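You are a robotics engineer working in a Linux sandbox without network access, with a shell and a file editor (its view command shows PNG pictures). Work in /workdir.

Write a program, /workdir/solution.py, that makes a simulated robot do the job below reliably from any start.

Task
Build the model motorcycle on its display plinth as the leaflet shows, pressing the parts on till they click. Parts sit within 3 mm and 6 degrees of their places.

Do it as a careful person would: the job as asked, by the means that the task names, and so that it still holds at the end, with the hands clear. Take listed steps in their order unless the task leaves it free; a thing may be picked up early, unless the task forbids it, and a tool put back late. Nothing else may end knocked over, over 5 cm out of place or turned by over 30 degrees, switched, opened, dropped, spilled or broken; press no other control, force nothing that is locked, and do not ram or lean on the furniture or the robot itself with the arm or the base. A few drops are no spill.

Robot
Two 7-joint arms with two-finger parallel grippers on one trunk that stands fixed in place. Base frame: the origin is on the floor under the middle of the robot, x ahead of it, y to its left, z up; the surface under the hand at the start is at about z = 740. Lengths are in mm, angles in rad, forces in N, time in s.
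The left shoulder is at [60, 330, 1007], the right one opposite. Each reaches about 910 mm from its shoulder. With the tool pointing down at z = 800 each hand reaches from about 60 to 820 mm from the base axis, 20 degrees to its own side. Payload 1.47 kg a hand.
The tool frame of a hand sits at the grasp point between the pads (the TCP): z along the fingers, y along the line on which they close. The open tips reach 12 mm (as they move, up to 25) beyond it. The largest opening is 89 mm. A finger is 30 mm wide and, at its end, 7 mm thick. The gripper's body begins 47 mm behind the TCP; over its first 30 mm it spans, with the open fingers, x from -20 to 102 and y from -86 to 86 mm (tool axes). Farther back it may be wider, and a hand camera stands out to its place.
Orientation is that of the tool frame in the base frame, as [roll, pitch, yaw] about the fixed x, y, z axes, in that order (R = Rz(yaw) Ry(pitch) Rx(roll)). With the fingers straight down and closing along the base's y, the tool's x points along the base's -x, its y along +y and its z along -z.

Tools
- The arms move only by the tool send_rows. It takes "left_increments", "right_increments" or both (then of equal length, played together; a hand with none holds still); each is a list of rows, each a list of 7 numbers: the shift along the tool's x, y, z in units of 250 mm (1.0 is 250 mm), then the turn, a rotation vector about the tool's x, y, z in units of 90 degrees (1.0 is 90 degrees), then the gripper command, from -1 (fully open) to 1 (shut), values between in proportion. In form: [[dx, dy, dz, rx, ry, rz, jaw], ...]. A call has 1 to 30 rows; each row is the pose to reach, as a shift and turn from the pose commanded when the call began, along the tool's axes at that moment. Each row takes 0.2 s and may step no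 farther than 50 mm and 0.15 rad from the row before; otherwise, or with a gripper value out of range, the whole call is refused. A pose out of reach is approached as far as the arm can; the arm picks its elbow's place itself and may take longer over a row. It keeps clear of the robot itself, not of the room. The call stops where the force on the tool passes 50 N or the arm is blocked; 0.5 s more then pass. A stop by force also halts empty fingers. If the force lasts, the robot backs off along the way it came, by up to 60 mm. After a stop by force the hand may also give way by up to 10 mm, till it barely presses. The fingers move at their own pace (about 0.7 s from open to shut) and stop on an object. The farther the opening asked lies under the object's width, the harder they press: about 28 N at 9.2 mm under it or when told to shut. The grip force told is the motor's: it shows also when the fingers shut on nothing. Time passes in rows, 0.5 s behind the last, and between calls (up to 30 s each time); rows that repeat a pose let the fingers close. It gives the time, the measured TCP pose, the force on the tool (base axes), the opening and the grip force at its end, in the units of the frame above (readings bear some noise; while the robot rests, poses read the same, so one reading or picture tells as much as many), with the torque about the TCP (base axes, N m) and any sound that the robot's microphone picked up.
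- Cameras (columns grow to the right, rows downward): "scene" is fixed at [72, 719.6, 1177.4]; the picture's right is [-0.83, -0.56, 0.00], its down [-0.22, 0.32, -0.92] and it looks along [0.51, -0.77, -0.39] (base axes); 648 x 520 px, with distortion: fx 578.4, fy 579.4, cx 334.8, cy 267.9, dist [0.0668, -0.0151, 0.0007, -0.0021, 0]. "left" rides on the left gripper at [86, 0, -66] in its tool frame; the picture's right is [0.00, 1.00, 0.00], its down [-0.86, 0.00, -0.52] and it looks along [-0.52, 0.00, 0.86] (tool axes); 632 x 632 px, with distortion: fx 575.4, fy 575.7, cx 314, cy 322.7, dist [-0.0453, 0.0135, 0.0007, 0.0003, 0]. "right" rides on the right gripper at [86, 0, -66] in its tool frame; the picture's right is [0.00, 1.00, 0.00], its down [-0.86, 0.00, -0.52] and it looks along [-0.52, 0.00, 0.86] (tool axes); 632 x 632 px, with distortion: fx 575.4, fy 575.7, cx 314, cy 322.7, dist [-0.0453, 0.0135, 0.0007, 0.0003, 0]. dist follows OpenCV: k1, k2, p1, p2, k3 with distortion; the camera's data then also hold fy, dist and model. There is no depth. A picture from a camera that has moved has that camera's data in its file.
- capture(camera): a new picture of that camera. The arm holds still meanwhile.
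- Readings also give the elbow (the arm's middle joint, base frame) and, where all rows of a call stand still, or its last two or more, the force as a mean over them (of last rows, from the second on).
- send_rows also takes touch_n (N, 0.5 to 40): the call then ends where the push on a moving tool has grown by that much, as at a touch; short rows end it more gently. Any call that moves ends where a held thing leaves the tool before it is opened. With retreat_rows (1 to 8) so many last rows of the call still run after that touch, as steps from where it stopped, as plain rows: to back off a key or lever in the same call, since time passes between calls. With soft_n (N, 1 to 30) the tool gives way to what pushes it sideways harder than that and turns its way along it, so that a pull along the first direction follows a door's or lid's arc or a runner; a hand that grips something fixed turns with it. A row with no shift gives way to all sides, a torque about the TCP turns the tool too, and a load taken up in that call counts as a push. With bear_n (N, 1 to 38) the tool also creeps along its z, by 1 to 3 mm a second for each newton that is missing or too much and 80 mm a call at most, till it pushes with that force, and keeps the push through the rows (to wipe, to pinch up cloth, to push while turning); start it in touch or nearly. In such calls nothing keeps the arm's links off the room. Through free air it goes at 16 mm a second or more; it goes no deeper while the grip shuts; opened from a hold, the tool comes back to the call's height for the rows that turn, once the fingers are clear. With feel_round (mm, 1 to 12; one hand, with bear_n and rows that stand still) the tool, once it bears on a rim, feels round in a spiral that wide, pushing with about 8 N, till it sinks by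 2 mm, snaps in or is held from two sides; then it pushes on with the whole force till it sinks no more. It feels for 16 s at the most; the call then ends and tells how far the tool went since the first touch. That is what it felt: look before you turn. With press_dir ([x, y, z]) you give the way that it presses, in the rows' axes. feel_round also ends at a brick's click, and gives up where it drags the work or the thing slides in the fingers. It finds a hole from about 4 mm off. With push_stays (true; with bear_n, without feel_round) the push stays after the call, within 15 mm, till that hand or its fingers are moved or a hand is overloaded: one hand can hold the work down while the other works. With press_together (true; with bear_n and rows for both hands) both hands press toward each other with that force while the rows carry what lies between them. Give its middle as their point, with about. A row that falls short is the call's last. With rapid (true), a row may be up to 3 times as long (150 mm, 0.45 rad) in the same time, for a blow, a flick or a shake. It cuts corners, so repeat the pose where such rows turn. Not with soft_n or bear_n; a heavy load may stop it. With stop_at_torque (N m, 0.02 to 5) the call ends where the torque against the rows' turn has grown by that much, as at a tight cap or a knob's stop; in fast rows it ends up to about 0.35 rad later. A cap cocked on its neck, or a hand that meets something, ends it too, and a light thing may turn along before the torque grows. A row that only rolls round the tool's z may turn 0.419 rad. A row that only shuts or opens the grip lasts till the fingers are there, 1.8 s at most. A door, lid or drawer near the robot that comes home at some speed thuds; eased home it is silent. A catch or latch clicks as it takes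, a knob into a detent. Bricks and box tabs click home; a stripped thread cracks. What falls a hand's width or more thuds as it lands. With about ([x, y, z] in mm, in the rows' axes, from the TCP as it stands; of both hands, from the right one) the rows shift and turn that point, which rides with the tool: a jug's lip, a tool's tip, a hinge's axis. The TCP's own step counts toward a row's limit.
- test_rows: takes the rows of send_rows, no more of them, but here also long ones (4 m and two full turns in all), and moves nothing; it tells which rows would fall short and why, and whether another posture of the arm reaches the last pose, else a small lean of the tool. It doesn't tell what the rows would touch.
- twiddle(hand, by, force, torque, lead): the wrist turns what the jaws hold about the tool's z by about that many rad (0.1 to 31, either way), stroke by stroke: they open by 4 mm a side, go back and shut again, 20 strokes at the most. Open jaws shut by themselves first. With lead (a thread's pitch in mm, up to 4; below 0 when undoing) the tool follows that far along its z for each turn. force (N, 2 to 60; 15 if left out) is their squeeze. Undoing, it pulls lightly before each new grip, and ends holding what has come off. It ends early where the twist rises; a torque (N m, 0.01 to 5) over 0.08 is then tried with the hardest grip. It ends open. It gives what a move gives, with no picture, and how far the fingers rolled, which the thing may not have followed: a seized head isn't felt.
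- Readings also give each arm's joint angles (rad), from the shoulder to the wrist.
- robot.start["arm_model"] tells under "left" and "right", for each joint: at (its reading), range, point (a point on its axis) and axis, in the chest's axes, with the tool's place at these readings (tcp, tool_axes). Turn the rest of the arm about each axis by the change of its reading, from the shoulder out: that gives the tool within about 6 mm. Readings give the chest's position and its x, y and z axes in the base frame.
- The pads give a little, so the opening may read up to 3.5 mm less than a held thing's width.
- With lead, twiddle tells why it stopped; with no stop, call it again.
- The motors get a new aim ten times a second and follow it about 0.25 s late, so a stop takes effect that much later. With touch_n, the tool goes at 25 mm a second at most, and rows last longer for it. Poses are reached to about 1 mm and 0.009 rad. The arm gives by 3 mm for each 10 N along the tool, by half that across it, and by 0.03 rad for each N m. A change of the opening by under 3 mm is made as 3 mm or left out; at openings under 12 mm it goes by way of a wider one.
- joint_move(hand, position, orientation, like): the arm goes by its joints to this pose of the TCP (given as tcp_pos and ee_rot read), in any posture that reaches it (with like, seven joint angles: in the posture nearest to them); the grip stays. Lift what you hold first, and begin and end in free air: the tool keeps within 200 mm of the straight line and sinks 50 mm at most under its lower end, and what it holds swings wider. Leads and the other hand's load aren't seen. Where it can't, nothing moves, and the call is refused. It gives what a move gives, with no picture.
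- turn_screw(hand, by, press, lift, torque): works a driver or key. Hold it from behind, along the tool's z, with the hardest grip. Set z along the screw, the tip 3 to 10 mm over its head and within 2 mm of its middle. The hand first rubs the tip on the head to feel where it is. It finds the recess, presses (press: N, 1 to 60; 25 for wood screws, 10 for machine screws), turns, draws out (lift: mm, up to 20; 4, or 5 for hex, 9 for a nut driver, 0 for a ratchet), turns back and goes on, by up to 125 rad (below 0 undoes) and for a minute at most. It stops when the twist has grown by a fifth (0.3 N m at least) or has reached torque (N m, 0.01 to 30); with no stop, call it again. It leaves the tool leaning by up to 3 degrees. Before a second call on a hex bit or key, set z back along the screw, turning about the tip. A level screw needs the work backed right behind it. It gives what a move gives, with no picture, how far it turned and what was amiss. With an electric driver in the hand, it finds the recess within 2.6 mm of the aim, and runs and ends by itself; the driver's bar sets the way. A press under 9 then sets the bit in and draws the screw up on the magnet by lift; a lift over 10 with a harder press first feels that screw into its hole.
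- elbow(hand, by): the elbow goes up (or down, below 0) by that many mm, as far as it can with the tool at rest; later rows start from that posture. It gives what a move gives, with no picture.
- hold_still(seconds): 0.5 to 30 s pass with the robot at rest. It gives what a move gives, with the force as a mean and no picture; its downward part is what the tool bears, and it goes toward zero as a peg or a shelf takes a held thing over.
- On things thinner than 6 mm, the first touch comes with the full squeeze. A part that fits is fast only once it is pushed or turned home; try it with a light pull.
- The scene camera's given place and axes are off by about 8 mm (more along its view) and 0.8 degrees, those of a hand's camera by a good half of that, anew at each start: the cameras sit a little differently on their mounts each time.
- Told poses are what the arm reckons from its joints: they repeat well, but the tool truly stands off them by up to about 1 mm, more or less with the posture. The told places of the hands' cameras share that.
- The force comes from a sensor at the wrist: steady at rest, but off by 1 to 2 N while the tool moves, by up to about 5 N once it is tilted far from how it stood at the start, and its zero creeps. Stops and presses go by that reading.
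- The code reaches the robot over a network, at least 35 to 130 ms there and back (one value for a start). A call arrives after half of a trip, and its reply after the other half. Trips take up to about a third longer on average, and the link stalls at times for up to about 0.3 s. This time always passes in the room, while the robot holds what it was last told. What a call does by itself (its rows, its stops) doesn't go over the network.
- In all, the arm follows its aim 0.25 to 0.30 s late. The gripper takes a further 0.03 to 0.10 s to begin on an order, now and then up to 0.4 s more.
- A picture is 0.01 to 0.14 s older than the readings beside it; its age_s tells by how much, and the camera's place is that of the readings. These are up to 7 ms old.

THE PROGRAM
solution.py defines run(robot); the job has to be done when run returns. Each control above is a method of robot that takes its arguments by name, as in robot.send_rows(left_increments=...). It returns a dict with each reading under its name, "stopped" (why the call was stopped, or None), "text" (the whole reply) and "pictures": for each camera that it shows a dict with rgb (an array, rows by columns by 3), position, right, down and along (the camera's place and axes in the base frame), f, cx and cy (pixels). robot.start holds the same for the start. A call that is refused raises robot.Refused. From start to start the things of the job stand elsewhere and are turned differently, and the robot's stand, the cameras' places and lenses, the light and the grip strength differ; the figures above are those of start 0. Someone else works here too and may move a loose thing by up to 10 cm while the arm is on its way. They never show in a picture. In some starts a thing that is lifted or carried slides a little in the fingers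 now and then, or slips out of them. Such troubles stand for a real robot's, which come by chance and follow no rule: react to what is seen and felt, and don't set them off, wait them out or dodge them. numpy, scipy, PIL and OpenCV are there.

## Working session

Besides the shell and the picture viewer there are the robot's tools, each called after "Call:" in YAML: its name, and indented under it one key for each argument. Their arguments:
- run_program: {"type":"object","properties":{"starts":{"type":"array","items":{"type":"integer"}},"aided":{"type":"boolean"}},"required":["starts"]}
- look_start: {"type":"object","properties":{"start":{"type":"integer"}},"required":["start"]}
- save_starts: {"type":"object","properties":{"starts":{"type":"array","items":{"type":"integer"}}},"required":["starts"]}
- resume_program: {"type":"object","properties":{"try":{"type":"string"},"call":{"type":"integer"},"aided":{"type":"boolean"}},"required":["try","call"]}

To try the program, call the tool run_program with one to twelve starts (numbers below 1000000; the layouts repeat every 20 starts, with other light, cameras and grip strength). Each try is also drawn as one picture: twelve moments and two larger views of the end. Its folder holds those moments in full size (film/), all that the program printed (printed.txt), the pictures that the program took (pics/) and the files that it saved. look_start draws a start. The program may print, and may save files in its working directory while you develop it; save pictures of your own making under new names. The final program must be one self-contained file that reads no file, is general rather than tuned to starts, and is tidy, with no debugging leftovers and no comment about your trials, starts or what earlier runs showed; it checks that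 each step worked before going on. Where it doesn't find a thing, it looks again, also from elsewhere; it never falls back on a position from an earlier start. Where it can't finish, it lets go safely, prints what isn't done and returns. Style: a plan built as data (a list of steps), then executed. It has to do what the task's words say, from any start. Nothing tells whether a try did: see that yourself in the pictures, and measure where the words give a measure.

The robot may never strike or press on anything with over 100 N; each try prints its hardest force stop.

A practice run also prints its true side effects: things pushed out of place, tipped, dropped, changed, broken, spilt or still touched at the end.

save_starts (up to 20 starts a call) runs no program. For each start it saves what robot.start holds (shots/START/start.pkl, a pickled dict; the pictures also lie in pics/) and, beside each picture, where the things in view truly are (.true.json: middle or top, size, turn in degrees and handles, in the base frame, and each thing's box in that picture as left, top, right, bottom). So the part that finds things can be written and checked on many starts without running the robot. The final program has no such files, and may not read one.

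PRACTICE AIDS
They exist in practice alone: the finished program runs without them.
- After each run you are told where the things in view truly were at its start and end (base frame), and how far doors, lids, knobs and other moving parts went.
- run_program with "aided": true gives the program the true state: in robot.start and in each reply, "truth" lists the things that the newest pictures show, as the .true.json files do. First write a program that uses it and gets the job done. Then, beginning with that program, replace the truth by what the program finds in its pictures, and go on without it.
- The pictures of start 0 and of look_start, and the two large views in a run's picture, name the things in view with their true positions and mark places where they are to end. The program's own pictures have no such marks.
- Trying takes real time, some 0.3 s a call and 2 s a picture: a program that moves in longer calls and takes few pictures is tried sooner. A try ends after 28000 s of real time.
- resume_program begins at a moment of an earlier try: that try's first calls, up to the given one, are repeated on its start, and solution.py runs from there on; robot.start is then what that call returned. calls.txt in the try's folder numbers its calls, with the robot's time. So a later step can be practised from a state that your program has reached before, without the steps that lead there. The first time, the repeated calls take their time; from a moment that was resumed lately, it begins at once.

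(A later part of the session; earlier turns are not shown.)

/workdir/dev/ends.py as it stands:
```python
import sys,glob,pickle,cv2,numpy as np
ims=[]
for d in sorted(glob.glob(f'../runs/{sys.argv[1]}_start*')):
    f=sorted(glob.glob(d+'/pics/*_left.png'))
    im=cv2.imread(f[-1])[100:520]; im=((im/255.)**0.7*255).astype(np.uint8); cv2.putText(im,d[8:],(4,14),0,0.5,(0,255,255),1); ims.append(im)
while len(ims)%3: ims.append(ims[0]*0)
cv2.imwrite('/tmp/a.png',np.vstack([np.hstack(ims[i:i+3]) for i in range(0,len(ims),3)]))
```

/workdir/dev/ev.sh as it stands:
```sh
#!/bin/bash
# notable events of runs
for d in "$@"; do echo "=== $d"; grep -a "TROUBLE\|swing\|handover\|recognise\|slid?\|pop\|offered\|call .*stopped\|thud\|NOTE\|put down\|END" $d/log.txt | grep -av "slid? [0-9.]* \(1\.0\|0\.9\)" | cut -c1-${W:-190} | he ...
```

Call:
run_program:
  starts: [160,162,166,167,168,172,174,179,161,163,164,165]

```text
start 160: the program ran to its end; ended at 781 s after 636 calls; force stops 0; side effects: none; picture: runs/047_start160/film.png
truly, at the start (base frame, mm): wide wheel middle [680.0, 328.0, 799.0], turned -84.0 degrees; narrow wheel middle [751.0, -308.0, 799.0], turned -84.0 degrees; finned cylinder middle [502.0, -491.0, 753.0], turned -172.0 degrees; finned cylinder middle [505.0, -199.0, 765.0], turned -84.0 degrees; pillion pad middle [476.0, 265.0, 752.0], turned -84.0 degrees; leather pannier middle [403.0, 353.0, 764.0], turned -84.0 degrees; leather pannier middle [413.0, 258.0, 764.0], turned -84.0 degrees; main frame middle [521.0, 101.0, 796.0], turned -84.0 degrees; engine block middle [548.0, -104.0, 771.0], turned -84.0 degrees; twin exhaust middle [440.0, 72.0, 778.0], turned -84.0 degrees; frame backbone middle [609.0, -342.0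, 785.0], turned -84.0 degrees; rear fender middle [565.0, 320.0, 776.0], turned -84.0 degrees; painted tank middle [461.0, -103.0, 760.0], turned -84.0 degrees; rider saddle middle [465.0, 364.0, 752.0], turned -84.0 degrees; front fork middle [682.0, -346.0, 807.0], turned -84.0 degrees; round headlamp middle [502.0, -285.0, 771.0], turned -84.0 degrees
truly, at the end (base frame, mm): wide wheel middle [639.0, 138.0, 815.0], turned -84.0 degrees; narrow wheel middle [670.0, -132.0, 815.0], turned -83.0 degrees; finned cylinder middle [653.0, 15.0, 843.0], turned -2.0 degrees; finned cylinder middle [659.0, -30.0, 843.0], turned -86.0 degrees; pillion pad middle [640.0, 129.0, 883.0], turned -84.0 degrees; leather pannier middle [600.0, 137.0, 844.0], turned -83.0 degrees; leather pannier middle [679.0, 146.0, 844.0], turned -83.0 degrees; main frame middle [648.0, 32.0, 832.0], turned -84.0 degrees; engine block middle [655.0, 10.0, 812.0], turned -83.0 degrees; twin exhaust middle [621.0, 41.0, 818.0], turned -83.0 degrees; frame backbone middle [656.0, -8.0, 886.0], turned -83.0 degrees; rear fender middle [640.0, 136.0, 853.0], turned -83.0 degrees; painted tank middle [657.0, -19.0, 898.0], turned -84.0 degrees; rider saddle middle [647.0, 68.0, 871.0], turned -83.0 degrees; front fork middle [669.0, -122.0, 865.0], turned -83.0 degrees; round headlamp middle [667.0, -110.0, 903.0], turned -84.0 degrees
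The motorcycle is built.

start 162: the program ran to its end; ended at 987 s after 749 calls; force stops 0; side effects: none; picture: runs/047_start162/film.png
truly, at the start (base frame, mm): wide wheel middle [662.0, 174.0, 799.0], turned -93.0 degrees; narrow wheel middle [623.0, -465.0, 799.0], turned -93.0 degrees; finned cylinder middle [461.0, -320.0, 765.0], turned -93.0 degrees; finned cylinder middle [400.0, -316.0, 765.0], turned -93.0 degrees; pillion pad middle [450.0, 147.0, 752.0], turned -93.0 degrees; leather pannier middle [393.0, 246.0, 764.0], turned -93.0 degrees; leather pannier middle [387.0, 151.0, 764.0], turned -93.0 degrees; main frame middle [467.0, -23.0, 796.0], turned -93.0 degrees; engine block middle [458.0, -229.0, 771.0], turned -93.0 degrees; twin exhaust middle [382.0, -38.0, 778.0], turned -93.0 degrees; frame backbone middle [477.0, -474.0, 785.0], turned -93.0 degrees; rear fender middle [547.0, 185.0, 776.0], turned -93.0 degrees; painted tank middle [373.0, -213.0, 760.0], turned -93.0 degrees; rider saddle middle [456.0, 246.0, 752.0], turned -93.0 degrees; front fork middle [529.0, -484.0, 767.0], turned 26.0 degrees; round headlamp middle [381.0, -400.0, 771.0], turned -93.0 degrees
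truly, at the end (base frame, mm): wide wheel middle [593.0, -6.0, 815.0], turned -94.0 degrees; narrow wheel middle [576.0, -278.0, 815.0], turned -94.0 degrees; finned cylinder middle [586.0, -130.0, 843.0], turned -94.0 degrees; finned cylinder middle [583.0, -174.0, 843.0], turned -97.0 degrees; pillion pad middle [593.0, -16.0, 883.0], turned -94.0 degrees; leather pannier middle [554.0, 0.0, 844.0], turned -93.0 degrees; leather pannier middle [634.0, -5.0, 844.0], turned -94.0 degrees; main frame middle [584.0, -112.0, 832.0], turned -94.0 degrees; engine block middle [586.0, -134.0, 812.0], turned -93.0 degrees; twin exhaust middle [558.0, -98.0, 818.0], turned -94.0 degrees; frame backbone middle [584.0, -153.0, 886.0], turned -94.0 degrees; rear fender middle [593.0, -8.0, 853.0], turned -93.0 degrees; painted tank middle [584.0, -164.0, 898.0], turned -94.0 degrees; rider saddle middle [589.0, -76.0, 871.0], turned -94.0 degrees; front fork middle [577.0, -267.0, 865.0], turned -94.0 degrees; round headlamp middle [578.0, -255.0, 903.0], turned -93.0 degrees
Setback: the tank slipped out of the fingers.
Setback: the left hand does not get to where it is needed.
The motorcycle is built.

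start 166: the program ran to its end; ended at 687 s after 584 calls; force stops 0; side effects: none; picture: runs/047_start166/film.png
truly, at the start (base frame, mm): wide wheel middle [639.0, 373.0, 799.0], turned -12.0 degrees; narrow wheel middle [632.0, -414.0, 799.0], turned 86.0 degrees; finned cylinder middle [455.0, -208.0, 765.0], turned -89.0 degrees; finned cylinder middle [393.0, -209.0, 765.0], turned -89.0 degrees; pillion pad middle [407.0, 256.0, 752.0], turned -89.0 degrees; leather pannier middle [342.0, 350.0, 764.0], turned -89.0 degrees; leather pannier middle [344.0, 255.0, 764.0], turned -89.0 degrees; main frame middle [437.0, 89.0, 796.0], turned -89.0 degrees; engine block middle [444.0, -118.0, 771.0], turned -89.0 degrees; twin exhaust middle [354.0, 67.0, 778.0], turned -89.0 degrees; frame backbone middle [483.0, -360.0, 785.0], turned -89.0 degrees; rear fender middle [501.0, 302.0, 776.0], turned -89.0 degrees; painted tank middle [358.0, -109.0, 760.0], turned -89.0 degrees; rider saddle middle [405.0, 355.0, 752.0], turned -89.0 degrees; front fork middle [555.0, -371.0, 807.0], turned -89.0 degrees; round headlamp middle [381.0, -294.0, 771.0], turned -89.0 degrees
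truly, at the end (base frame, mm): wide wheel middle [562.0, 113.0, 815.0], turned -89.0 degrees; narrow wheel middle [565.0, -158.0, 815.0], turned 91.0 degrees; finned cylinder middle [563.0, -10.0, 843.0], turned -89.0 degrees; finned cylinder middle [564.0, -55.0, 843.0], turned -92.0 degrees; pillion pad middle [561.0, 105.0, 883.0], turned -89.0 degrees; leather pannier middle [521.0, 117.0, 844.0], turned -89.0 degrees; leather pannier middle [601.0, 118.0, 844.0], turned -89.0 degrees; main frame middle [560.0, 7.0, 832.0], turned -89.0 degrees; engine block middle [564.0, -14.0, 812.0], turned -89.0 degrees; twin exhaust middle [533.0, 20.0, 818.0], turned -89.0 degrees; frame backbone middle [564.0, -33.0, 886.0], turned -89.0 degrees; rear fender middle [561.0, 112.0, 853.0], turned -89.0 degrees; painted tank middle [564.0, -44.0, 898.0], turned -89.0 degrees; rider saddle middle [562.0, 44.0, 871.0], turned -88.0 degrees; front fork middle [566.0, -148.0, 865.0], turned -89.0 degrees; round headlamp middle [566.0, -135.0, 903.0], turned -89.0 degrees
The motorcycle is built.

start 167: the program ran to its end; ended at 697 s after 551 calls; force stops 0; side effects: none; picture: runs/047_start167/film.png
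truly, at the start (base frame, mm): wide wheel middle [596.0, 321.0, 799.0], turned -86.0 degrees; narrow wheel middle [642.0, -318.0, 799.0], turned -86.0 degrees; finned cylinder middle [463.0, -195.0, 765.0], turned -86.0 degrees; finned cylinder middle [401.0, -200.0, 765.0], turned -86.0 degrees; pillion pad middle [389.0, 266.0, 752.0], turned -86.0 degrees; leather pannier middle [320.0, 356.0, 764.0], turned -86.0 degrees; leather pannier middle [327.0, 261.0, 764.0], turned -86.0 degrees; main frame middle [428.0, 100.0, 796.0], turned -86.0 degrees; engine block middle [447.0, -106.0, 771.0], turned -86.0 degrees; twin exhaust middle [347.0, 74.0, 778.0], turned -86.0 degrees; frame backbone middle [499.0, -346.0, 785.0], turned -86.0 degrees; rear fender middle [481.0, 317.0, 776.0], turned -86.0 degrees; painted tank middle [361.0, -101.0, 760.0], turned -86.0 degrees; rider saddle middle [382.0, 364.0, 752.0], turned -86.0 degrees; front fork middle [596.0, -381.0, 774.0], turned -69.0 degrees; round headlamp middle [394.0, -285.0, 771.0], turned -86.0 degrees
truly, at the end (base frame, mm): wide wheel middle [552.0, 132.0, 815.0], turned -86.0 degrees; narrow wheel middle [571.0, -140.0, 815.0], turned -86.0 degrees; finned cylinder middle [561.0, 9.0, 843.0], turned -22.0 degrees; finned cylinder middle [564.0, -36.0, 843.0], turned -83.0 degrees; pillion pad middle [553.0, 123.0, 883.0], turned -86.0 degrees; leather pannier middle [512.0, 133.0, 844.0], turned -86.0 degrees; leather pannier middle [592.0, 139.0, 844.0], turned -86.0 degrees; main frame middle [557.0, 26.0, 832.0], turned -86.0 degrees; engine block middle [562.0, 5.0, 812.0], turned -86.0 degrees; twin exhaust middle [530.0, 37.0, 818.0], turned -86.0 degrees; frame backbone middle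 [563.0, -14.0, 886.0], turned -86.0 degrees; rear fender middle [552.0, 130.0, 853.0], turned -86.0 degrees; painted tank middle [564.0, -25.0, 898.0], turned -86.0 degrees; rider saddle middle [557.0, 62.0, 871.0], turned -86.0 degrees; front fork middle [571.0, -128.0, 865.0], turned -86.0 degrees; round headlamp middle [570.0, -116.0, 903.0], turned -86.0 degrees
The motorcycle is built.

start 168: the program ran to its end; ended at 769 s after 639 calls; force stops 0; side effects: none; picture: runs/047_start168/film.png
truly, at the start (base frame, mm): wide wheel middle [626.0, 376.0, 799.0], turned -85.0 degrees; narrow wheel middle [685.0, -261.0, 799.0], turned -85.0 degrees; finned cylinder middle [504.0, -142.0, 765.0], turned -85.0 degrees; finned cylinder middle [442.0, -148.0, 765.0], turned -85.0 degrees; pillion pad middle [421.0, 317.0, 752.0], turned -85.0 degrees; leather pannier middle [349.0, 406.0, 764.0], turned -85.0 degrees; leather pannier middle [358.0, 311.0, 764.0], turned -85.0 degrees; main frame middle [463.0, 152.0, 796.0], turned -85.0 degrees; engine block middle [486.0, -54.0, 771.0], turned -85.0 degrees; twin exhaust middle [382.0, 124.0, 778.0], turned -85.0 degrees; frame backbone middle [569.0, -351.0, 753.0], turned 92.0 degrees; rear fender middle [511.0, 370.0, 776.0], turned -85.0 degrees; painted tank middle [400.0, -51.0, 760.0], turned -85.0 degrees; rider saddle middle [411.0, 415.0, 752.0], turned -85.0 degrees; front fork middle [616.0, -298.0, 807.0], turned -85.0 degrees; round headlamp middle [437.0, -234.0, 771.0], turned -85.0 degrees
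truly, at the end (base frame, mm): wide wheel middle [587.0, 187.0, 815.0], turned -85.0 degrees; narrow wheel middle [612.0, -85.0, 815.0], turned -85.0 degrees; finned cylinder middle [599.0, 63.0, 843.0], turned -86.0 degrees; finned cylinder middle [603.0, 19.0, 843.0], turned -82.0 degrees; pillion pad middle [588.0, 178.0, 883.0], turned -85.0 degrees; leather pannier middle [548.0, 187.0, 844.0], turned -85.0 degrees; leather pannier middle [627.0, 194.0, 844.0], turned -85.0 degrees; main frame middle [594.0, 80.0, 832.0], turned -85.0 degrees; engine block middle [600.0, 59.0, 812.0], turned -85.0 degrees; twin exhaust middle [567.0, 91.0, 818.0], turned -84.0 degrees; frame backbone middle [601.0, 40.0, 886.0], turned -85.0 degrees; rear fender middle [588.0, 185.0, 853.0], turned -85.0 degrees; painted tank middle [602.0, 29.0, 898.0], turned -85.0 degrees; rider saddle middle [594.0, 117.0, 871.0], turned -85.0 degrees; front fork middle [611.0, -74.0, 865.0], turned -85.0 degrees; round headlamp middle [610.0, -61.0, 903.0], turned -85.0 degrees
The motorcycle is built.

start 172: the program ran to its end; ended at 723 s after 577 calls; force stops 0; side effects: none; picture: runs/047_start172/film.png
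truly, at the start (base frame, mm): wide wheel middle [603.0, 315.0, 799.0], turned -85.0 degrees; narrow wheel middle [657.0, -323.0, 799.0], turned -85.0 degrees; finned cylinder middle [476.0, -203.0, 765.0], turned -85.0 degrees; finned cylinder middle [414.0, -208.0, 765.0], turned -85.0 degrees; pillion pad middle [397.0, 257.0, 752.0], turned -85.0 degrees; leather pannier middle [326.0, 346.0, 764.0], turned -85.0 degrees; leather pannier middle [334.0, 252.0, 764.0], turned -85.0 degrees; main frame middle [438.0, 92.0, 796.0], turned -85.0 degrees; engine block middle [460.0, -114.0, 771.0], turned -85.0 degrees; twin exhaust middle [357.0, 64.0, 778.0], turned -85.0 degrees; frame backbone middle [514.0, -353.0, 785.0], turned -85.0 degrees; rear fender middle [488.0, 309.0, 776.0], turned -85.0 degrees; painted tank middle [373.0, -110.0, 760.0], turned -85.0 degrees; rider saddle middle [388.0, 356.0, 752.0], turned -85.0 degrees; front fork middle [588.0, -364.0, 774.0], turned -71.0 degrees; round headlamp middle [409.0, -294.0, 771.0], turned -85.0 degrees
truly, at the end (base frame, mm): wide wheel middle [561.0, 126.0, 815.0], turned -85.0 degrees; narrow wheel middle [584.0, -145.0, 815.0], turned -86.0 degrees; finned cylinder middle [572.0, 2.0, 843.0], turned -86.0 degrees; finned cylinder middle [576.0, -42.0, 843.0], turned -88.0 degrees; pillion pad middle [562.0, 117.0, 883.0], turned -85.0 degrees; leather pannier middle [522.0, 127.0, 844.0], turned -85.0 degrees; leather pannier middle [602.0, 133.0, 844.0], turned -86.0 degrees; main frame middle [568.0, 20.0, 832.0], turned -85.0 degrees; engine block middle [573.0, -2.0, 812.0], turned -85.0 degrees; twin exhaust middle [540.0, 30.0, 818.0], turned -85.0 degrees; frame backbone middle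 [574.0, -21.0, 886.0], turned -85.0 degrees; rear fender middle [562.0, 124.0, 853.0], turned -85.0 degrees; painted tank middle [575.0, -32.0, 898.0], turned -85.0 degrees; rider saddle middle [568.0, 56.0, 871.0], turned -87.0 degrees; front fork middle [583.0, -135.0, 865.0], turned -85.0 degrees; pullback handlebar middle [579.0, -81.0, 941.0], turned -85.0 degrees
The motorcycle is built.

start 174: the program ran to its end; ended at 681 s after 572 calls; force stops 0; side effects: none; picture: runs/047_start174/film.png
truly, at the start (base frame, mm): wide wheel middle [617.0, 405.0, 799.0], turned -86.0 degrees; narrow wheel middle [667.0, -233.0, 799.0], turned -86.0 degrees; finned cylinder middle [487.0, -111.0, 765.0], turned -86.0 degrees; finned cylinder middle [425.0, -116.0, 765.0], turned -86.0 degrees; pillion pad middle [411.0, 349.0, 752.0], turned -86.0 degrees; leather pannier middle [341.0, 439.0, 764.0], turned -86.0 degrees; leather pannier middle [348.0, 345.0, 764.0], turned -86.0 degrees; main frame middle [451.0, 184.0, 796.0], turned -86.0 degrees; engine block middle [471.0, -22.0, 771.0], turned -86.0 degrees; twin exhaust middle [369.0, 157.0, 778.0], turned -86.0 degrees; frame backbone middle [550.0, -271.0, 754.0], turned 124.0 degrees; rear fender middle [503.0, 401.0, 776.0], turned -86.0 degrees; painted tank middle [384.0, -18.0, 760.0], turned -86.0 degrees; rider saddle middle [404.0, 448.0, 752.0], turned -86.0 degrees; front fork middle [596.0, -268.0, 807.0], turned -86.0 degrees; round headlamp middle [418.0, -201.0, 771.0], turned -86.0 degrees
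truly, at the end (base frame, mm): wide wheel middle [574.0, 217.0, 815.0], turned -86.0 degrees; narrow wheel middle [595.0, -55.0, 815.0], turned -86.0 degrees; finned cylinder middle [583.0, 93.0, 843.0], turned -85.0 degrees; finned cylinder middle [587.0, 48.0, 843.0], turned -88.0 degrees; pillion pad middle [575.0, 208.0, 883.0], turned -86.0 degrees; leather pannier middle [534.0, 217.0, 844.0], turned -85.0 degrees; leather pannier middle [614.0, 224.0, 844.0], turned -86.0 degrees; main frame middle [579.0, 110.0, 832.0], turned -86.0 degrees; engine block middle [585.0, 89.0, 812.0], turned -85.0 degrees; twin exhaust middle [552.0, 121.0, 818.0], turned -86.0 degrees; frame backbone middle [585.0, 70.0, 886.0], turned -86.0 degrees; rear fender middle [575.0, 215.0, 853.0], turned -86.0 degrees; painted tank middle [586.0, 59.0, 898.0], turned -86.0 degrees; rider saddle middle [580.0, 147.0, 871.0], turned -87.0 degrees; front fork middle [593.0, -44.0, 865.0], turned -86.0 degrees; round headlamp middle [593.0, -32.0, 903.0], turned -85.0 degrees
The motorcycle is built.

start 179: the program ran to its end; ended at 633 s after 526 calls; force stops 0; side effects: none; picture: runs/047_start179/film.png
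truly, at the start (base frame, mm): wide wheel middle [660.0, 171.0, 799.0], turned -95.0 degrees; narrow wheel middle [606.0, -467.0, 799.0], turned -95.0 degrees; finned cylinder middle [448.0, -318.0, 765.0], turned -95.0 degrees; finned cylinder middle [386.0, -313.0, 765.0], turned -95.0 degrees; pillion pad middle [447.0, 149.0, 752.0], turned -95.0 degrees; leather pannier middle [393.0, 249.0, 764.0], turned -95.0 degrees; leather pannier middle [385.0, 154.0, 764.0], turned -95.0 degrees; main frame middle [460.0, -21.0, 796.0], turned -95.0 degrees; engine block middle [447.0, -228.0, 771.0], turned -95.0 degrees; twin exhaust middle [375.0, -34.0, 778.0], turned -95.0 degrees; frame backbone middle [460.0, -473.0, 785.0], turned -95.0 degrees; rear fender middle [546.0, 185.0, 776.0], turned -95.0 degrees; painted tank middle [362.0, -210.0, 760.0], turned -95.0 degrees; rider saddle middle [456.0, 263.0, 752.0], turned 178.0 degrees; front fork middle [531.0, -491.0, 807.0], turned -95.0 degrees; round headlamp middle [366.0, -396.0, 771.0], turned -95.0 degrees
truly, at the end (base frame, mm): wide wheel middle [585.0, -9.0, 815.0], turned -95.0 degrees; narrow wheel middle [562.0, -279.0, 815.0], turned -95.0 degrees; finned cylinder middle [575.0, -132.0, 843.0], turned -94.0 degrees; finned cylinder middle [571.0, -176.0, 843.0], turned -93.0 degrees; pillion pad middle [585.0, -17.0, 883.0], turned -95.0 degrees; leather pannier middle [546.0, -1.0, 844.0], turned -95.0 degrees; leather pannier middle [625.0, -7.0, 844.0], turned -95.0 degrees; main frame middle [573.0, -114.0, 832.0], turned -95.0 degrees; engine block middle [575.0, -136.0, 812.0], turned -95.0 degrees; twin exhaust middle [548.0, -99.0, 818.0], turned -94.0 degrees; frame backbone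 middle [573.0, -154.0, 886.0], turned -95.0 degrees; rear fender middle [585.0, -10.0, 853.0], turned -95.0 degrees; painted tank middle [572.0, -166.0, 898.0], turned -95.0 degrees; rider saddle middle [579.0, -78.0, 871.0], turned -95.0 degrees; front fork middle [563.0, -268.0, 865.0], turned -95.0 degrees; round headlamp middle [564.0, -256.0, 903.0], turned -95.0 degrees
Setback: the fender is no longer where it was.
The motorcycle is built.

start 161: the program ran to its end; ended at 777 s after 604 calls; force stops 0; side effects: none; picture: runs/047_start161/film.png
truly, at the start (base frame, mm): wide wheel middle [598.0, 208.0, 799.0], turned -86.0 degrees; narrow wheel middle [643.0, -430.0, 799.0], turned -86.0 degrees; finned cylinder middle [464.0, -307.0, 765.0], turned -86.0 degrees; finned cylinder middle [402.0, -311.0, 765.0], turned -86.0 degrees; pillion pad middle [392.0, 154.0, 752.0], turned -86.0 degrees; leather pannier middle [322.0, 244.0, 764.0], turned -86.0 degrees; leather pannier middle [329.0, 150.0, 764.0], turned -86.0 degrees; main frame middle [430.0, -12.0, 796.0], turned -86.0 degrees; engine block middle [449.0, -218.0, 771.0], turned -86.0 degrees; twin exhaust middle [348.0, -38.0, 778.0], turned -86.0 degrees; frame backbone middle [499.0, -458.0, 785.0], turned -86.0 degrees; rear fender middle [483.0, 205.0, 776.0], turned -86.0 degrees; painted tank middle [362.0, -213.0, 760.0], turned -86.0 degrees; rider saddle middle [385.0, 253.0, 752.0], turned -86.0 degrees; front fork middle [572.0, -465.0, 807.0], turned -86.0 degrees; round headlamp middle [395.0, -397.0, 771.0], turned -86.0 degrees
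truly, at the end (base frame, mm): wide wheel middle [553.0, 19.0, 815.0], turned -86.0 degrees; narrow wheel middle [572.0, -252.0, 815.0], turned -86.0 degrees; finned cylinder middle [562.0, -104.0, 843.0], turned -86.0 degrees; finned cylinder middle [565.0, -148.0, 843.0], turned -86.0 degrees; pillion pad middle [554.0, 11.0, 883.0], turned -86.0 degrees; leather pannier middle [514.0, 21.0, 844.0], turned -86.0 degrees; leather pannier middle [593.0, 26.0, 844.0], turned -86.0 degrees; main frame middle [558.0, -87.0, 832.0], turned -86.0 degrees; engine block middle [563.0, -108.0, 812.0], turned -86.0 degrees; twin exhaust middle [531.0, -76.0, 818.0], turned -86.0 degrees; frame backbone middle [564.0, -127.0, 886.0], turned -86.0 degrees; rear fender middle [554.0, 18.0, 853.0], turned -86.0 degrees; painted tank middle [564.0, -138.0, 898.0], turned -86.0 degrees; rider saddle middle [558.0, -50.0, 871.0], turned -87.0 degrees; front fork middle [571.0, -241.0, 865.0], turned -86.0 degrees; round headlamp middle [571.0, -229.0, 903.0], turned -87.0 degrees
Setback: the rear cylinder missed its pegs.
Setback: the exhaust slipped out of the fingers.
The motorcycle is built.

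start 163: the program ran to its end; ended at 654 s after 531 calls; force stops 0; side effects: none; picture: runs/047_start163/film.png
truly, at the start (base frame, mm): wide wheel middle [671.0, 138.0, 799.0], turned -92.0 degrees; narrow wheel middle [643.0, -501.0, 799.0], turned -92.0 degrees; finned cylinder middle [479.0, -359.0, 765.0], turned -92.0 degrees; finned cylinder middle [417.0, -356.0, 765.0], turned -92.0 degrees; pillion pad middle [460.0, 107.0, 752.0], turned -92.0 degrees; leather pannier middle [401.0, 205.0, 764.0], turned -92.0 degrees; leather pannier middle [397.0, 110.0, 764.0], turned -92.0 degrees; main frame middle [479.0, -62.0, 796.0], turned -92.0 degrees; engine block middle [474.0, -269.0, 771.0], turned -92.0 degrees; twin exhaust middle [395.0, -78.0, 778.0], turned -92.0 degrees; frame backbone middle [498.0, -513.0, 785.0], turned -92.0 degrees; rear fender middle [556.0, 147.0, 776.0], turned -92.0 degrees; painted tank middle [389.0, -254.0, 760.0], turned -92.0 degrees; rider saddle middle [464.0, 206.0, 752.0], turned -92.0 degrees; front fork middle [569.0, -528.0, 807.0], turned -92.0 degrees; round headlamp middle [401.0, -440.0, 771.0], turned -92.0 degrees
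truly, at the end (base frame, mm): wide wheel middle [605.0, -44.0, 815.0], turned -92.0 degrees; narrow wheel middle [593.0, -316.0, 815.0], turned -93.0 degrees; finned cylinder middle [600.0, -167.0, 843.0], turned -93.0 degrees; finned cylinder middle [598.0, -212.0, 843.0], turned -96.0 degrees; pillion pad middle [605.0, -53.0, 883.0], turned -93.0 degrees; leather pannier middle [566.0, -38.0, 844.0], turned -93.0 degrees; leather pannier middle [646.0, -42.0, 844.0], turned -93.0 degrees; main frame middle [597.0, -150.0, 832.0], turned -93.0 degrees; engine block middle [600.0, -172.0, 812.0], turned -93.0 degrees; twin exhaust middle [572.0, -136.0, 818.0], turned -93.0 degrees; frame backbone middle [599.0, -190.0, 886.0], turned -93.0 degrees; rear fender middle [605.0, -46.0, 853.0], turned -93.0 degrees; painted tank middle [598.0, -202.0, 898.0], turned -92.0 degrees; rider saddle middle [602.0, -114.0, 871.0], turned -93.0 degrees; front fork middle [593.0, -305.0, 865.0], turned -93.0 degrees; round headlamp middle [594.0, -292.0, 903.0], turned -93.0 degrees
Setback: the fingers missed the pillion pad.
Setback: the pillion pad is not where it seemed to be.
The motorcycle is built.

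start 164: the program ran to its end; ended at 612 s after 515 calls; force stops 0; side effects: none; picture: runs/047_start164/film.png
truly, at the start (base frame, mm): wide wheel middle [623.0, 313.0, 799.0], turned -84.0 degrees; narrow wheel middle [684.0, -324.0, 799.0], turned -84.0 degrees; finned cylinder middle [502.0, -206.0, 765.0], turned -84.0 degrees; finned cylinder middle [440.0, -212.0, 765.0], turned -84.0 degrees; pillion pad middle [417.0, 253.0, 752.0], turned -84.0 degrees; leather pannier middle [346.0, 342.0, 764.0], turned -84.0 degrees; leather pannier middle [355.0, 247.0, 764.0], turned -84.0 degrees; main frame middle [460.0, 88.0, 796.0], turned -84.0 degrees; engine block middle [484.0, -117.0, 771.0], turned -84.0 degrees; twin exhaust middle [379.0, 60.0, 778.0], turned -84.0 degrees; frame backbone middle [542.0, -355.0, 785.0], turned -84.0 degrees; rear fender middle [508.0, 306.0, 776.0], turned -84.0 degrees; painted tank middle [398.0, -114.0, 760.0], turned -84.0 degrees; rider saddle middle [408.0, 352.0, 752.0], turned -84.0 degrees; front fork middle [614.0, -361.0, 807.0], turned -84.0 degrees; round headlamp middle [435.0, -297.0, 771.0], turned -84.0 degrees
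truly, at the end (base frame, mm): wide wheel middle [582.0, 123.0, 815.0], turned -85.0 degrees; narrow wheel middle [608.0, -147.0, 815.0], turned -85.0 degrees; finned cylinder middle [594.0, 0.0, 843.0], turned -85.0 degrees; finned cylinder middle [599.0, -44.0, 843.0], turned -88.0 degrees; pillion pad middle [584.0, 115.0, 883.0], turned -85.0 degrees; leather pannier middle [543.0, 123.0, 844.0], turned -84.0 degrees; leather pannier middle [622.0, 131.0, 844.0], turned -85.0 degrees; main frame middle [590.0, 17.0, 832.0], turned -85.0 degrees; engine block middle [596.0, -4.0, 812.0], turned -85.0 degrees; twin exhaust middle [562.0, 27.0, 818.0], turned -84.0 degrees; frame backbone middle [596.0, -23.0, 886.0], turned -85.0 degrees; rear fender middle [583.0, 121.0, 853.0], turned -85.0 degrees; painted tank middle [597.0, -34.0, 898.0], turned -85.0 degrees; rider saddle middle [589.0, 53.0, 871.0], turned -85.0 degrees; front fork middle [607.0, -137.0, 865.0], turned -85.0 degrees; round headlamp middle [606.0, -125.0, 903.0], turned -86.0 degrees
The motorcycle is built.

start 165: the program ran to its end; ended at 649 s after 514 calls; force stops 0; side effects: none; picture: runs/047_start165/film.png
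truly, at the start (base frame, mm): wide wheel middle [632.0, 357.0, 799.0], turned -89.0 degrees; narrow wheel middle [642.0, -283.0, 799.0], turned -89.0 degrees; finned cylinder middle [470.0, -151.0, 765.0], turned -89.0 degrees; finned cylinder middle [408.0, -152.0, 765.0], turned -89.0 degrees; pillion pad middle [423.0, 314.0, 752.0], turned -89.0 degrees; leather pannier middle [359.0, 408.0, 764.0], turned -89.0 degrees; leather pannier middle [360.0, 313.0, 764.0], turned -89.0 degrees; main frame middle [453.0, 146.0, 796.0], turned -89.0 degrees; engine block middle [460.0, -61.0, 771.0], turned -89.0 degrees; twin exhaust middle [369.0, 124.0, 778.0], turned -89.0 degrees; frame backbone middle [497.0, -303.0, 785.0], turned -89.0 degrees; rear fender middle [517.0, 359.0, 776.0], turned -89.0 degrees; painted tank middle [374.0, -51.0, 760.0], turned -89.0 degrees; rider saddle middle [421.0, 413.0, 752.0], turned -89.0 degrees; front fork middle [570.0, -314.0, 807.0], turned -89.0 degrees; round headlamp middle [396.0, -237.0, 771.0], turned -89.0 degrees
truly, at the end (base frame, mm): wide wheel middle [578.0, 171.0, 815.0], turned -89.0 degrees; narrow wheel middle [581.0, -101.0, 815.0], turned -89.0 degrees; finned cylinder middle [580.0, 47.0, 843.0], turned -89.0 degrees; finned cylinder middle [580.0, 3.0, 843.0], turned -86.0 degrees; pillion pad middle [578.0, 162.0, 883.0], turned -89.0 degrees; leather pannier middle [538.0, 174.0, 844.0], turned -89.0 degrees; leather pannier middle [618.0, 176.0, 844.0], turned -89.0 degrees; main frame middle [577.0, 65.0, 832.0], turned -89.0 degrees; engine block middle [581.0, 43.0, 812.0], turned -89.0 degrees; twin exhaust middle [550.0, 77.0, 818.0], turned -89.0 degrees; frame backbone middle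 [580.0, 24.0, 886.0], turned -89.0 degrees; rear fender middle [578.0, 169.0, 853.0], turned -89.0 degrees; painted tank middle [580.0, 13.0, 898.0], turned -89.0 degrees; rider saddle middle [579.0, 101.0, 871.0], turned -90.0 degrees; front fork middle [582.0, -90.0, 865.0], turned -89.0 degrees; pullback handlebar middle [581.0, -36.0, 941.0], turned -90.0 degrees
The motorcycle is built.
```

```bash
cd /workdir; N=22 W=170 dev/ev.sh runs/047_start16{1,2,3}; cd dev; python ends.py 047
```

```text
=== runs/047_start161
120 143s slid? 7.14 1.16 0.78 [ 2.    0.02 -1.32 -0.4  -0.38 -0.45]
128 155s TROUBLE the rear cylinder missed its pegs
139 174s    call send_rows {'bear_n': 10, 'feel_round': 2.5} {'stopped': 'stopped in row 3 (right hand): it sank and bears again, or is held from two sides; the commanded
174 216s    call send_rows {} {'stopped': 'stopped in row 6 (right hand): the held thing left the tool; the commanded pose is now the measured one'}
175 217s TROUBLE the exhaust slipped out of the fingers
184 224s recognise exhaust 140 False 365 0.71 [ -81.98 -122.97    8.33] [ 0.09 -1.   -0.01]
193 234s recognise exhaust 14 False 365 0.64 [ -82.09 -124.04    8.09] [ 0.11 -0.99  0.04]
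193 234s recognise exhaust 14 True 5512 0.64 [ -82.05 -124.08    8.07] [ 0.11 -0.99  0.04]
193 234s recognise exhaust 140 True 5512 0.72 [ -81.96 -122.74    8.55] [ 0.09 -1.   -0.01]
203 273s recognise exhaust 14 False 365 0.56 [ -81.35 -123.21    6.7 ] [ 0.14 -0.99  0.01]
203 273s recognise exhaust 14 True 5512 0.55 [ -81.41 -123.17    6.75] [ 0.14 -0.99  0.02]
203 273s recognised at last 0.64
212 308s handover right cost 0.0 5.8 [-140.21  -50.56  192.35   31.11  132.     28.48] [-99.84 -81.65 159.32 118.59 -98.3  -65.18]
219 323s offered [0.36 0.8  1.48 1.01 0.29 0.95] 0.75
221 325s offered [ 0.09  0.33  0.16  0.99 -0.21  0.11] 0.74
253 361s swing right [-58.15 -44.47 119.86 127.31 127.18   0.14] False
259 361s swing right [-58.15 -44.47 119.86 127.31 127.18   0.14] False
265 361s swing right [-58.15 -44.47 119.86 127.31 127.18   0.14] True
374 490s slid? 1.65 3.76 0.68 [ 1.81  0.58 -2.25 -0.08  0.43 -0.08]
460 602s slid? 4.15 1.12 0.67 [-0.26  0.84  0.21  1.21  1.02 -0.94]
604 777s END ['snap', 'snap', 'snap', 'snap', 'snap', 'snap', 'snap', 'snap', 'snap', 'snap'] 0 []
=== runs/047_start162
47 54s recognise fork 140 False 570 0.75 [345.04 -32.2   21.73] [-0.11  0.99 -0.06]
56 67s recognise fork 14 False 570 0.71 [345.13 -32.28  21.52] [-0.11  0.99 -0.06]
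56 67s recognise fork 14 True 5642 0.71 [345.12 -32.27  21.52] [-0.11  0.99 -0.06]
56 67s recognise fork 140 True 5642 0.75 [345.05 -32.2   21.74] [-0.11  0.99 -0.06]
66 104s recognise fork 14 False 570 0.68 [345.08 -32.37  21.7 ] [-0.11  0.99 -0.06]
66 104s recognise fork 14 True 5642 0.68 [345.07 -32.37  21.71] [-0.11  0.99 -0.06]
66 104s recognised at last 0.71
101 176s slid? 0.38 48.49 0.8 [ 5.01  0.51 18.45  0.    1.22  0.3 ]
315 426s swing left [ -75.47   -0.53  177.29 -179.59   -0.1    -0.43] False
359 482s slid? 4.3 1.47 0.64 [ 2.17  0.02 -2.01  0.01  0.97  0.72]
361 484s    call send_rows {} {'stopped': 'stopped in row 5 (right hand): the held thing left the tool; the commanded pose is now the measured one'}
362 485s TROUBLE the tank slipped out of the fingers
371 493s recognise tank 140 False 99 0.78 [  77.47 -175.88   11.68] [0.07 0.   1.  ]
381 502s recognise tank 14 False 99 0.65 [  78.57 -174.97   10.77] [-0.01 -0.    1.  ]
381 502s recognise tank 14 True 5460 0.65 [  78.1  -176.26   11.78] [0.03 0.11 0.99]
381 502s recognise tank 140 True 5460 0.8 [  78.96 -175.76   12.2 ] [-0.04  0.    1.  ]
396 542s recognise tank 14 False 99 0.7 [  78.51 -174.93   13.17] [-0.02 -0.04  1.  ]
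396 542s recognise tank 14 True 5460 0.71 [  78.51 -175.04   13.18] [-0.01 -0.02  1.  ]
396 542s recognised at last 0.71
408 573s handover left cost 14.55 27.0 [-134.51  -80.73  148.34  115.58  -93.75  -61.27] [-139.12  -85.78  155.62  -11.81  132.34   17.67]
415 586s offered [ 0.17 -0.57 -0.42  0.28 -0.55 -0.7 ] 0.7
417 588s offered [0.04 0.   0.27 0.21 0.48 0.26] 0.74
=== runs/047_start163
479 593s TROUBLE the fingers missed the pillion pad
485 602s TROUBLE the pillion pad is not where it seemed to be
494 611s recognise pillion pad 140 False 180 0.95 [-324.89 -110.34    6.48] [ 0.01 -0.01  1.  ]
503 620s recognise pillion pad 14 False 180 0.95 [-324.84 -110.32    6.36] [ 0.   -0.02  1.  ]
531 654s END ['snap', 'snap', 'snap', 'snap', 'snap', 'snap', 'snap', 'snap', 'snap', 'snap'] 0 []
```

View /tmp/a.png

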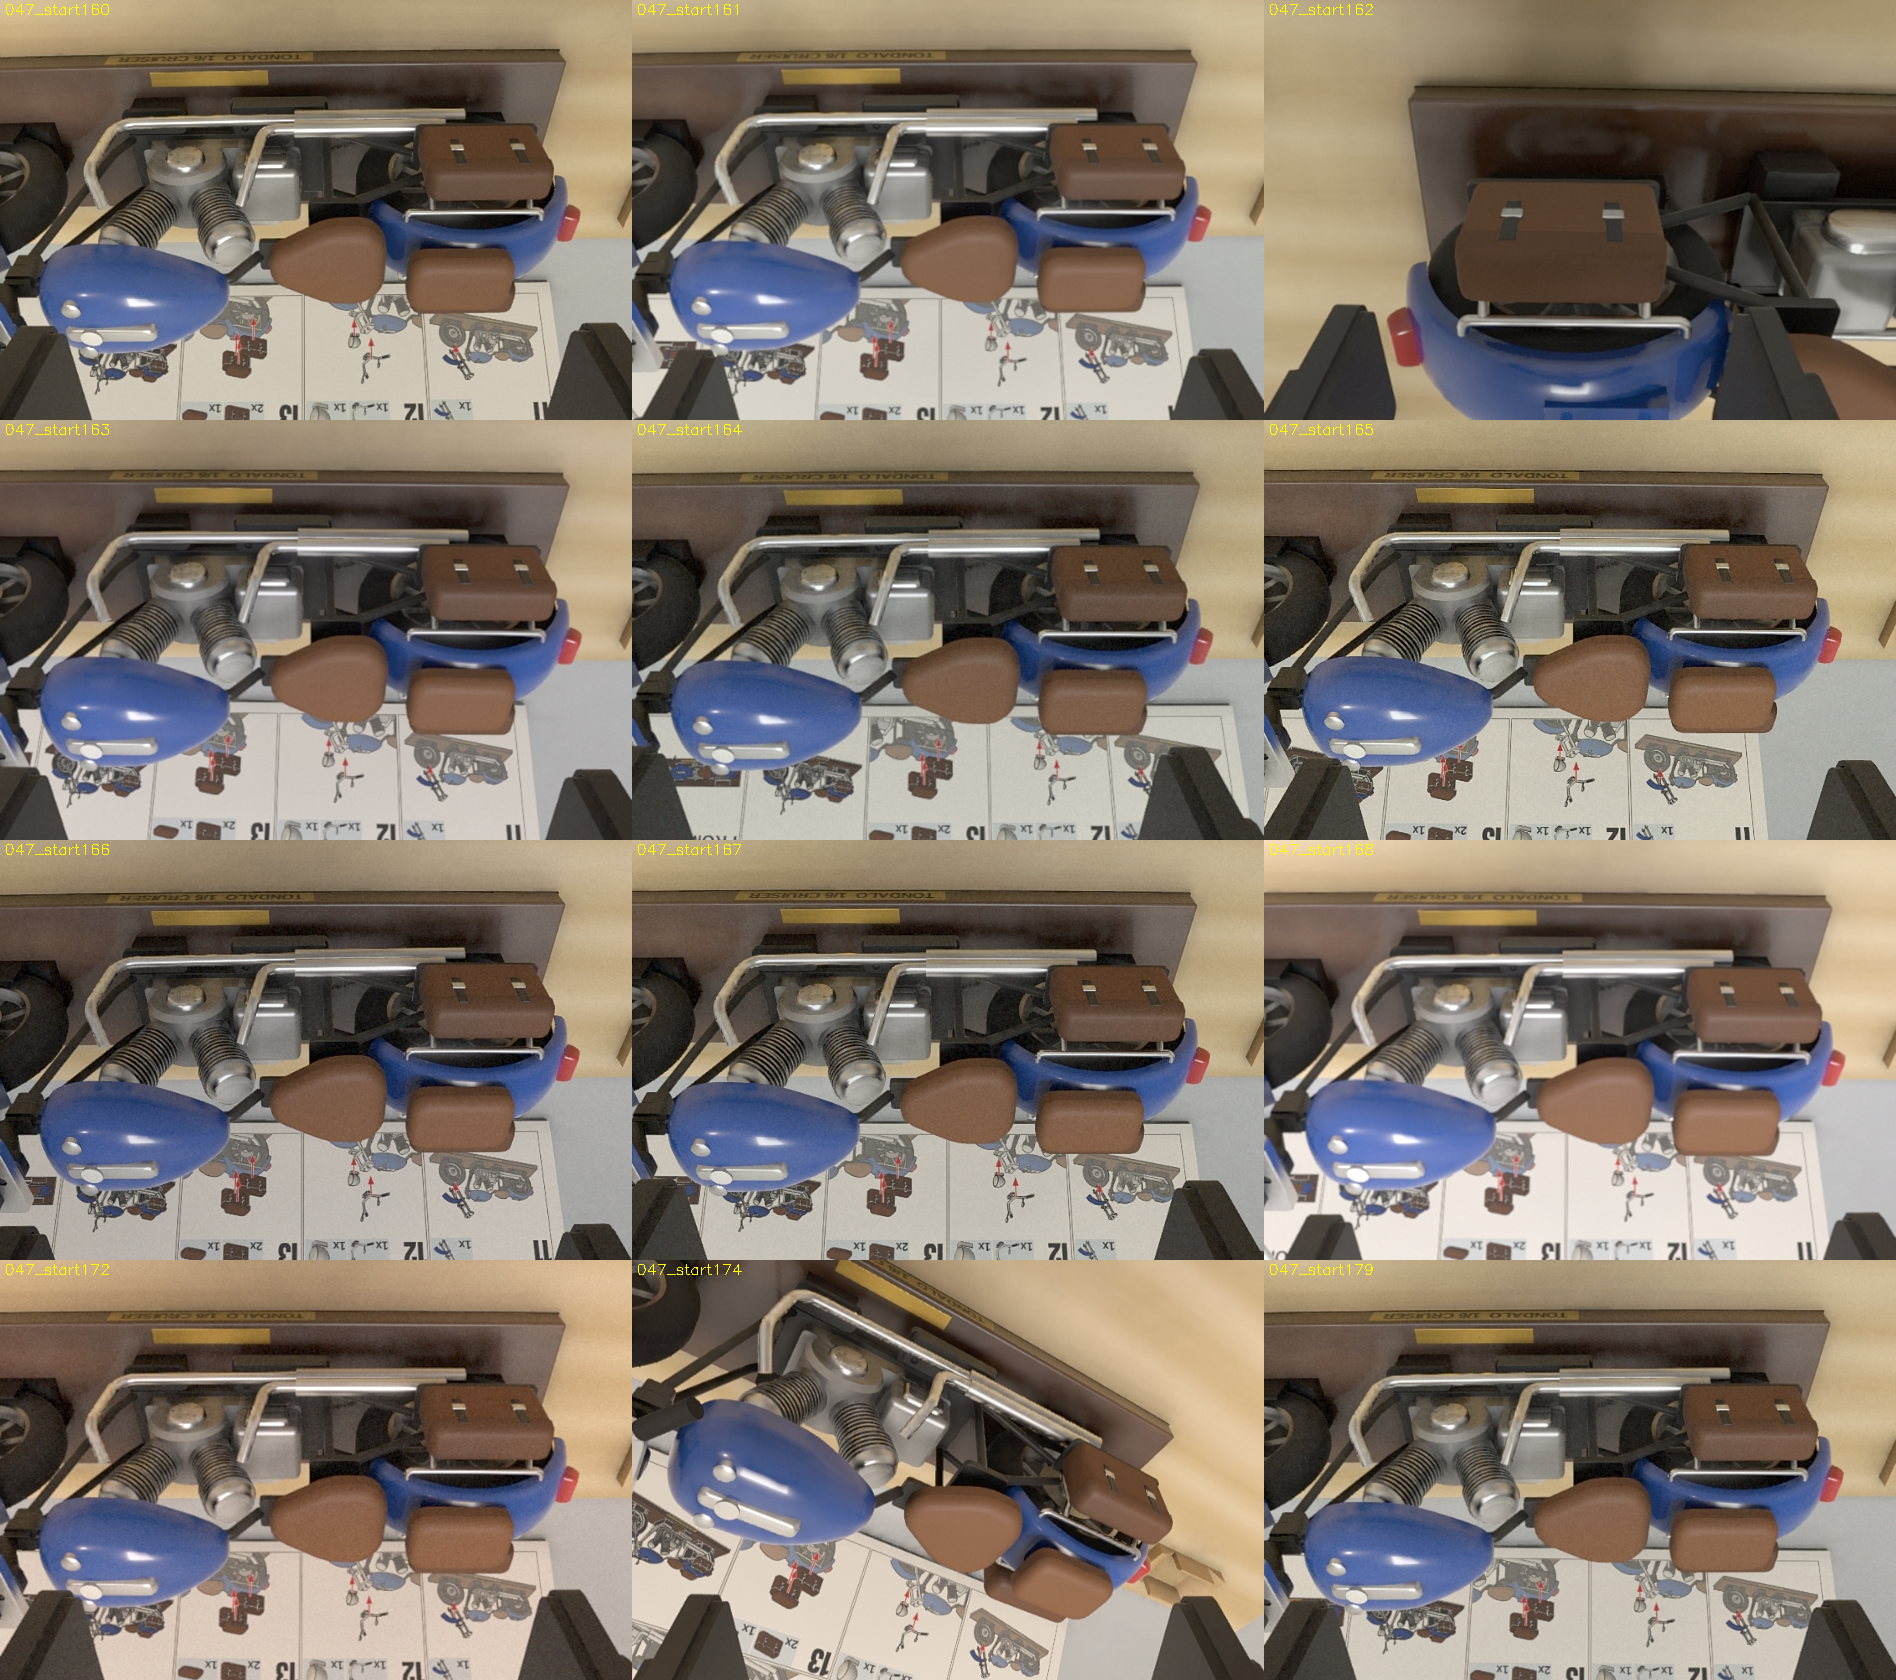

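```bash
cd /workdir; cat dev/ends.py; grep -a -n "TROUBLE\|#####\|swing\|review\|END" runs/047_start162/log.txt | tail -32 | cut -c1-200; ls runs/047_start162/pics | tail -3; ls runs/047_start162 | tail -4
```

```text
import sys,glob,pickle,cv2,numpy as np
ims=[]
for d in sorted(glob.glob(f'../runs/{sys.argv[1]}_start*')):
    f=sorted(glob.glob(d+'/pics/*_left.png'))
    im=cv2.imread(f[-1])[100:520]; im=((im/255.)**0.7*255).astype(np.uint8); cv2.putText(im,d[8:],(4,14),0,0.5,(0,255,255),1); ims.append(im)
while len(ims)%3: ims.append(ims[0]*0)
cv2.imwrite('/tmp/a.png',np.vstack([np.hstack(ims[i:i+3]) for i in range(0,len(ims),3)]))
19:66 104s ##### wide wheel 0
41:91 161s ##### frame 0
77:133 212s ##### engine 0
115:172 258s ##### rear cylinder 0
138:193 286s ##### front cylinder 0
160:215 315s ##### exhaust 0
191:251 357s ##### backbone 0
216:275 388s ##### fender 0
241:301 417s ##### saddle 0
251:315 426s swing left [ -75.47   -0.53  177.29 -179.59   -0.1    -0.43] False
283:351 472s ##### tank 0
289:362 485s TROUBLE the tank slipped out of the fingers
307:396 542s ##### tank 1
346:460 643s ##### narrow wheel 0
365:482 672s ##### fork 0
380:515 712s swing left [ 73.52  -0.27 207.38 173.61  -0.6   46.55] False
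393:527 712s swing left [ 73.52  -0.27 207.38 173.61  -0.6   46.55] False
417:561 762s ##### lamp 0
449:605 823s ##### handlebar 0
482:648 884s ##### right pannier 0
503:671 911s ##### left pannier 0
523:692 935s ##### pillion pad 0
555:731 976s swing left [ -55.37  -99.84  266.77 -122.05  122.05   10.68] False
562:737 976s swing left [ -55.37  -99.84  266.77 -122.05  122.05   10.68] False
566:742 981s swing left [ -55.37  -99.84  266.77 -122.05  122.05   10.68] True
570:747 985s TROUBLE the left hand does not get to where it is needed
571:749 987s END ['snap', 'snap', 'snap', 'snap', 'snap', 'snap', 'snap', 'snap', 'snap', 'snap'] 0 []
754_right.png
763_right.json
763_right.png
s118_v_pillion_pad.pkl
s119_v_pillion_pad_after.pkl
s120_pillion_pad.pkl
solution.py
```

```bash
cd /workdir; sed -n 540,571p runs/047_start162/log.txt | cut -c1-250 | awk 'NR%3==1'; for d in runs/047_start1{60,66,67,68,72,74,79,64,65}; do echo $d; grep -a "TROUBLE\|swing\|pop\|thud\|put down\|recognised at" $d/log.txt | cut -c1-130; done
```

```text
712 960s    eased [-2.36 -0.74  0.1 ] [0. 0. 0.]
718 967s    short left_ 28 left hand would fall short: row 27, 28 (row 27: joint 7 at its end (1 is at the shoulder); short by 0.0 mm and 0.122 rad; another posture of the arm reaches the last pose)
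721 967s    short left_ 27 left hand would fall short: row 26, 27 (row 26: joint 7 at its end (1 is at the shoulder); short by 0.0 mm and 0.052 rad; another posture of the arm reaches the last pose)
726 976s    short left_ 25 left hand would fall short: row 12 (row 12: joint 7 at its end (1 is at the shoulder); short by 8.0 mm and 3.63 rad; another posture of the arm reaches the last pose)
729 976s    short left_ 27 left hand would fall short: row 12 (row 12: joint 7 at its end (1 is at the shoulder); short by 7.0 mm and 3.613 rad; another posture of the arm reaches the last pose)
731 976s swing left [ -55.37  -99.84  266.77 -122.05  122.05   10.68] False
734 976s    short left_ 21 left hand would fall short: row 1, 2, 3, 4, 5, 6, 7, 8, 16, 17, 18, 19, 20, 21 (row 1: joint 2, 7 at its end (1 is at the shoulder); short by 4.0 mm and 0.419 rad; another posture of the arm reaches the last pose)
737 976s    short left_ 20 left hand would fall short: row 1, 2, 3, 4, 5, 6, 7, 8, 9, 10, 11, 12, 20 (row 1: joint 2, 7 at its end (1 is at the shoulder); short by 16.0 mm and 0.279 rad; another posture of the arm reaches the last pose)
741 981s    short left_ 11 left hand would fall short: row 9, 10, 11 (row 9: joint 7 at its end (1 is at the shoulder); short by 7.0 mm and 0.0 rad; another posture of the arm reaches the last pose)
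745 985s    short left_ 21 left hand would fall short: row 21 (row 21: joint 7 at its end (1 is at the shoulder); short by 0.0 mm and 0.122 rad; another posture of the arm reaches the last pose)
747 985s TROUBLE the left hand does not get to where it is needed
runs/047_start160
213 247s swing right [  4.49   1.64 106.93   0.15 179.67  -0.83] False
runs/047_start166
runs/047_start167
runs/047_start168
80 94s swing left [-149.43 -120.01  124.94 -180.     -0.1     0.12] False
124 144s swing left [ 107.91 -118.89   91.21  179.99   -0.02    0.  ] False
273 331s swing left [ 25.5   -0.49 184.5  179.63  -0.56  -0.42] False
363 434s swing left [ -55.43   -0.36  185.33 -179.97    0.01    0.09] False
408 487s swing right [ 320.07   60.15  162.92   -0.07 -180.     -0.  ] False
414 493s swing right [ 320.07   60.15  162.92   -0.07 -180.     -0.  ] False
419 496s swing right [ 320.07   60.15  162.92   -0.07 -180.     -0.  ] True
runs/047_start172
runs/047_start174
29 21s swing left [-205.78  -75.79  216.64  173.87   -0.     46.59] False
35 21s swing left [-205.78  -75.79  216.64  173.87   -0.     46.59] False
41 21s swing left [-205.78  -75.79  216.64  173.87   -0.     46.59] True
253 280s swing left [  25.75   -0.31  184.73 -179.92   -0.07    0.14] False
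runs/047_start179
60 67s TROUBLE the fender is no longer where it was
runs/047_start164
37 40s swing left [-320.05   60.09  162.68 -179.98   -0.06   -0.  ] False
runs/047_start165
37 42s swing left [-320.09   60.14  162.72  180.      0.09    0.  ] False
263 322s swing left [ -56.14   -0.29  185.33 -179.95   -0.01    0.05] False
```

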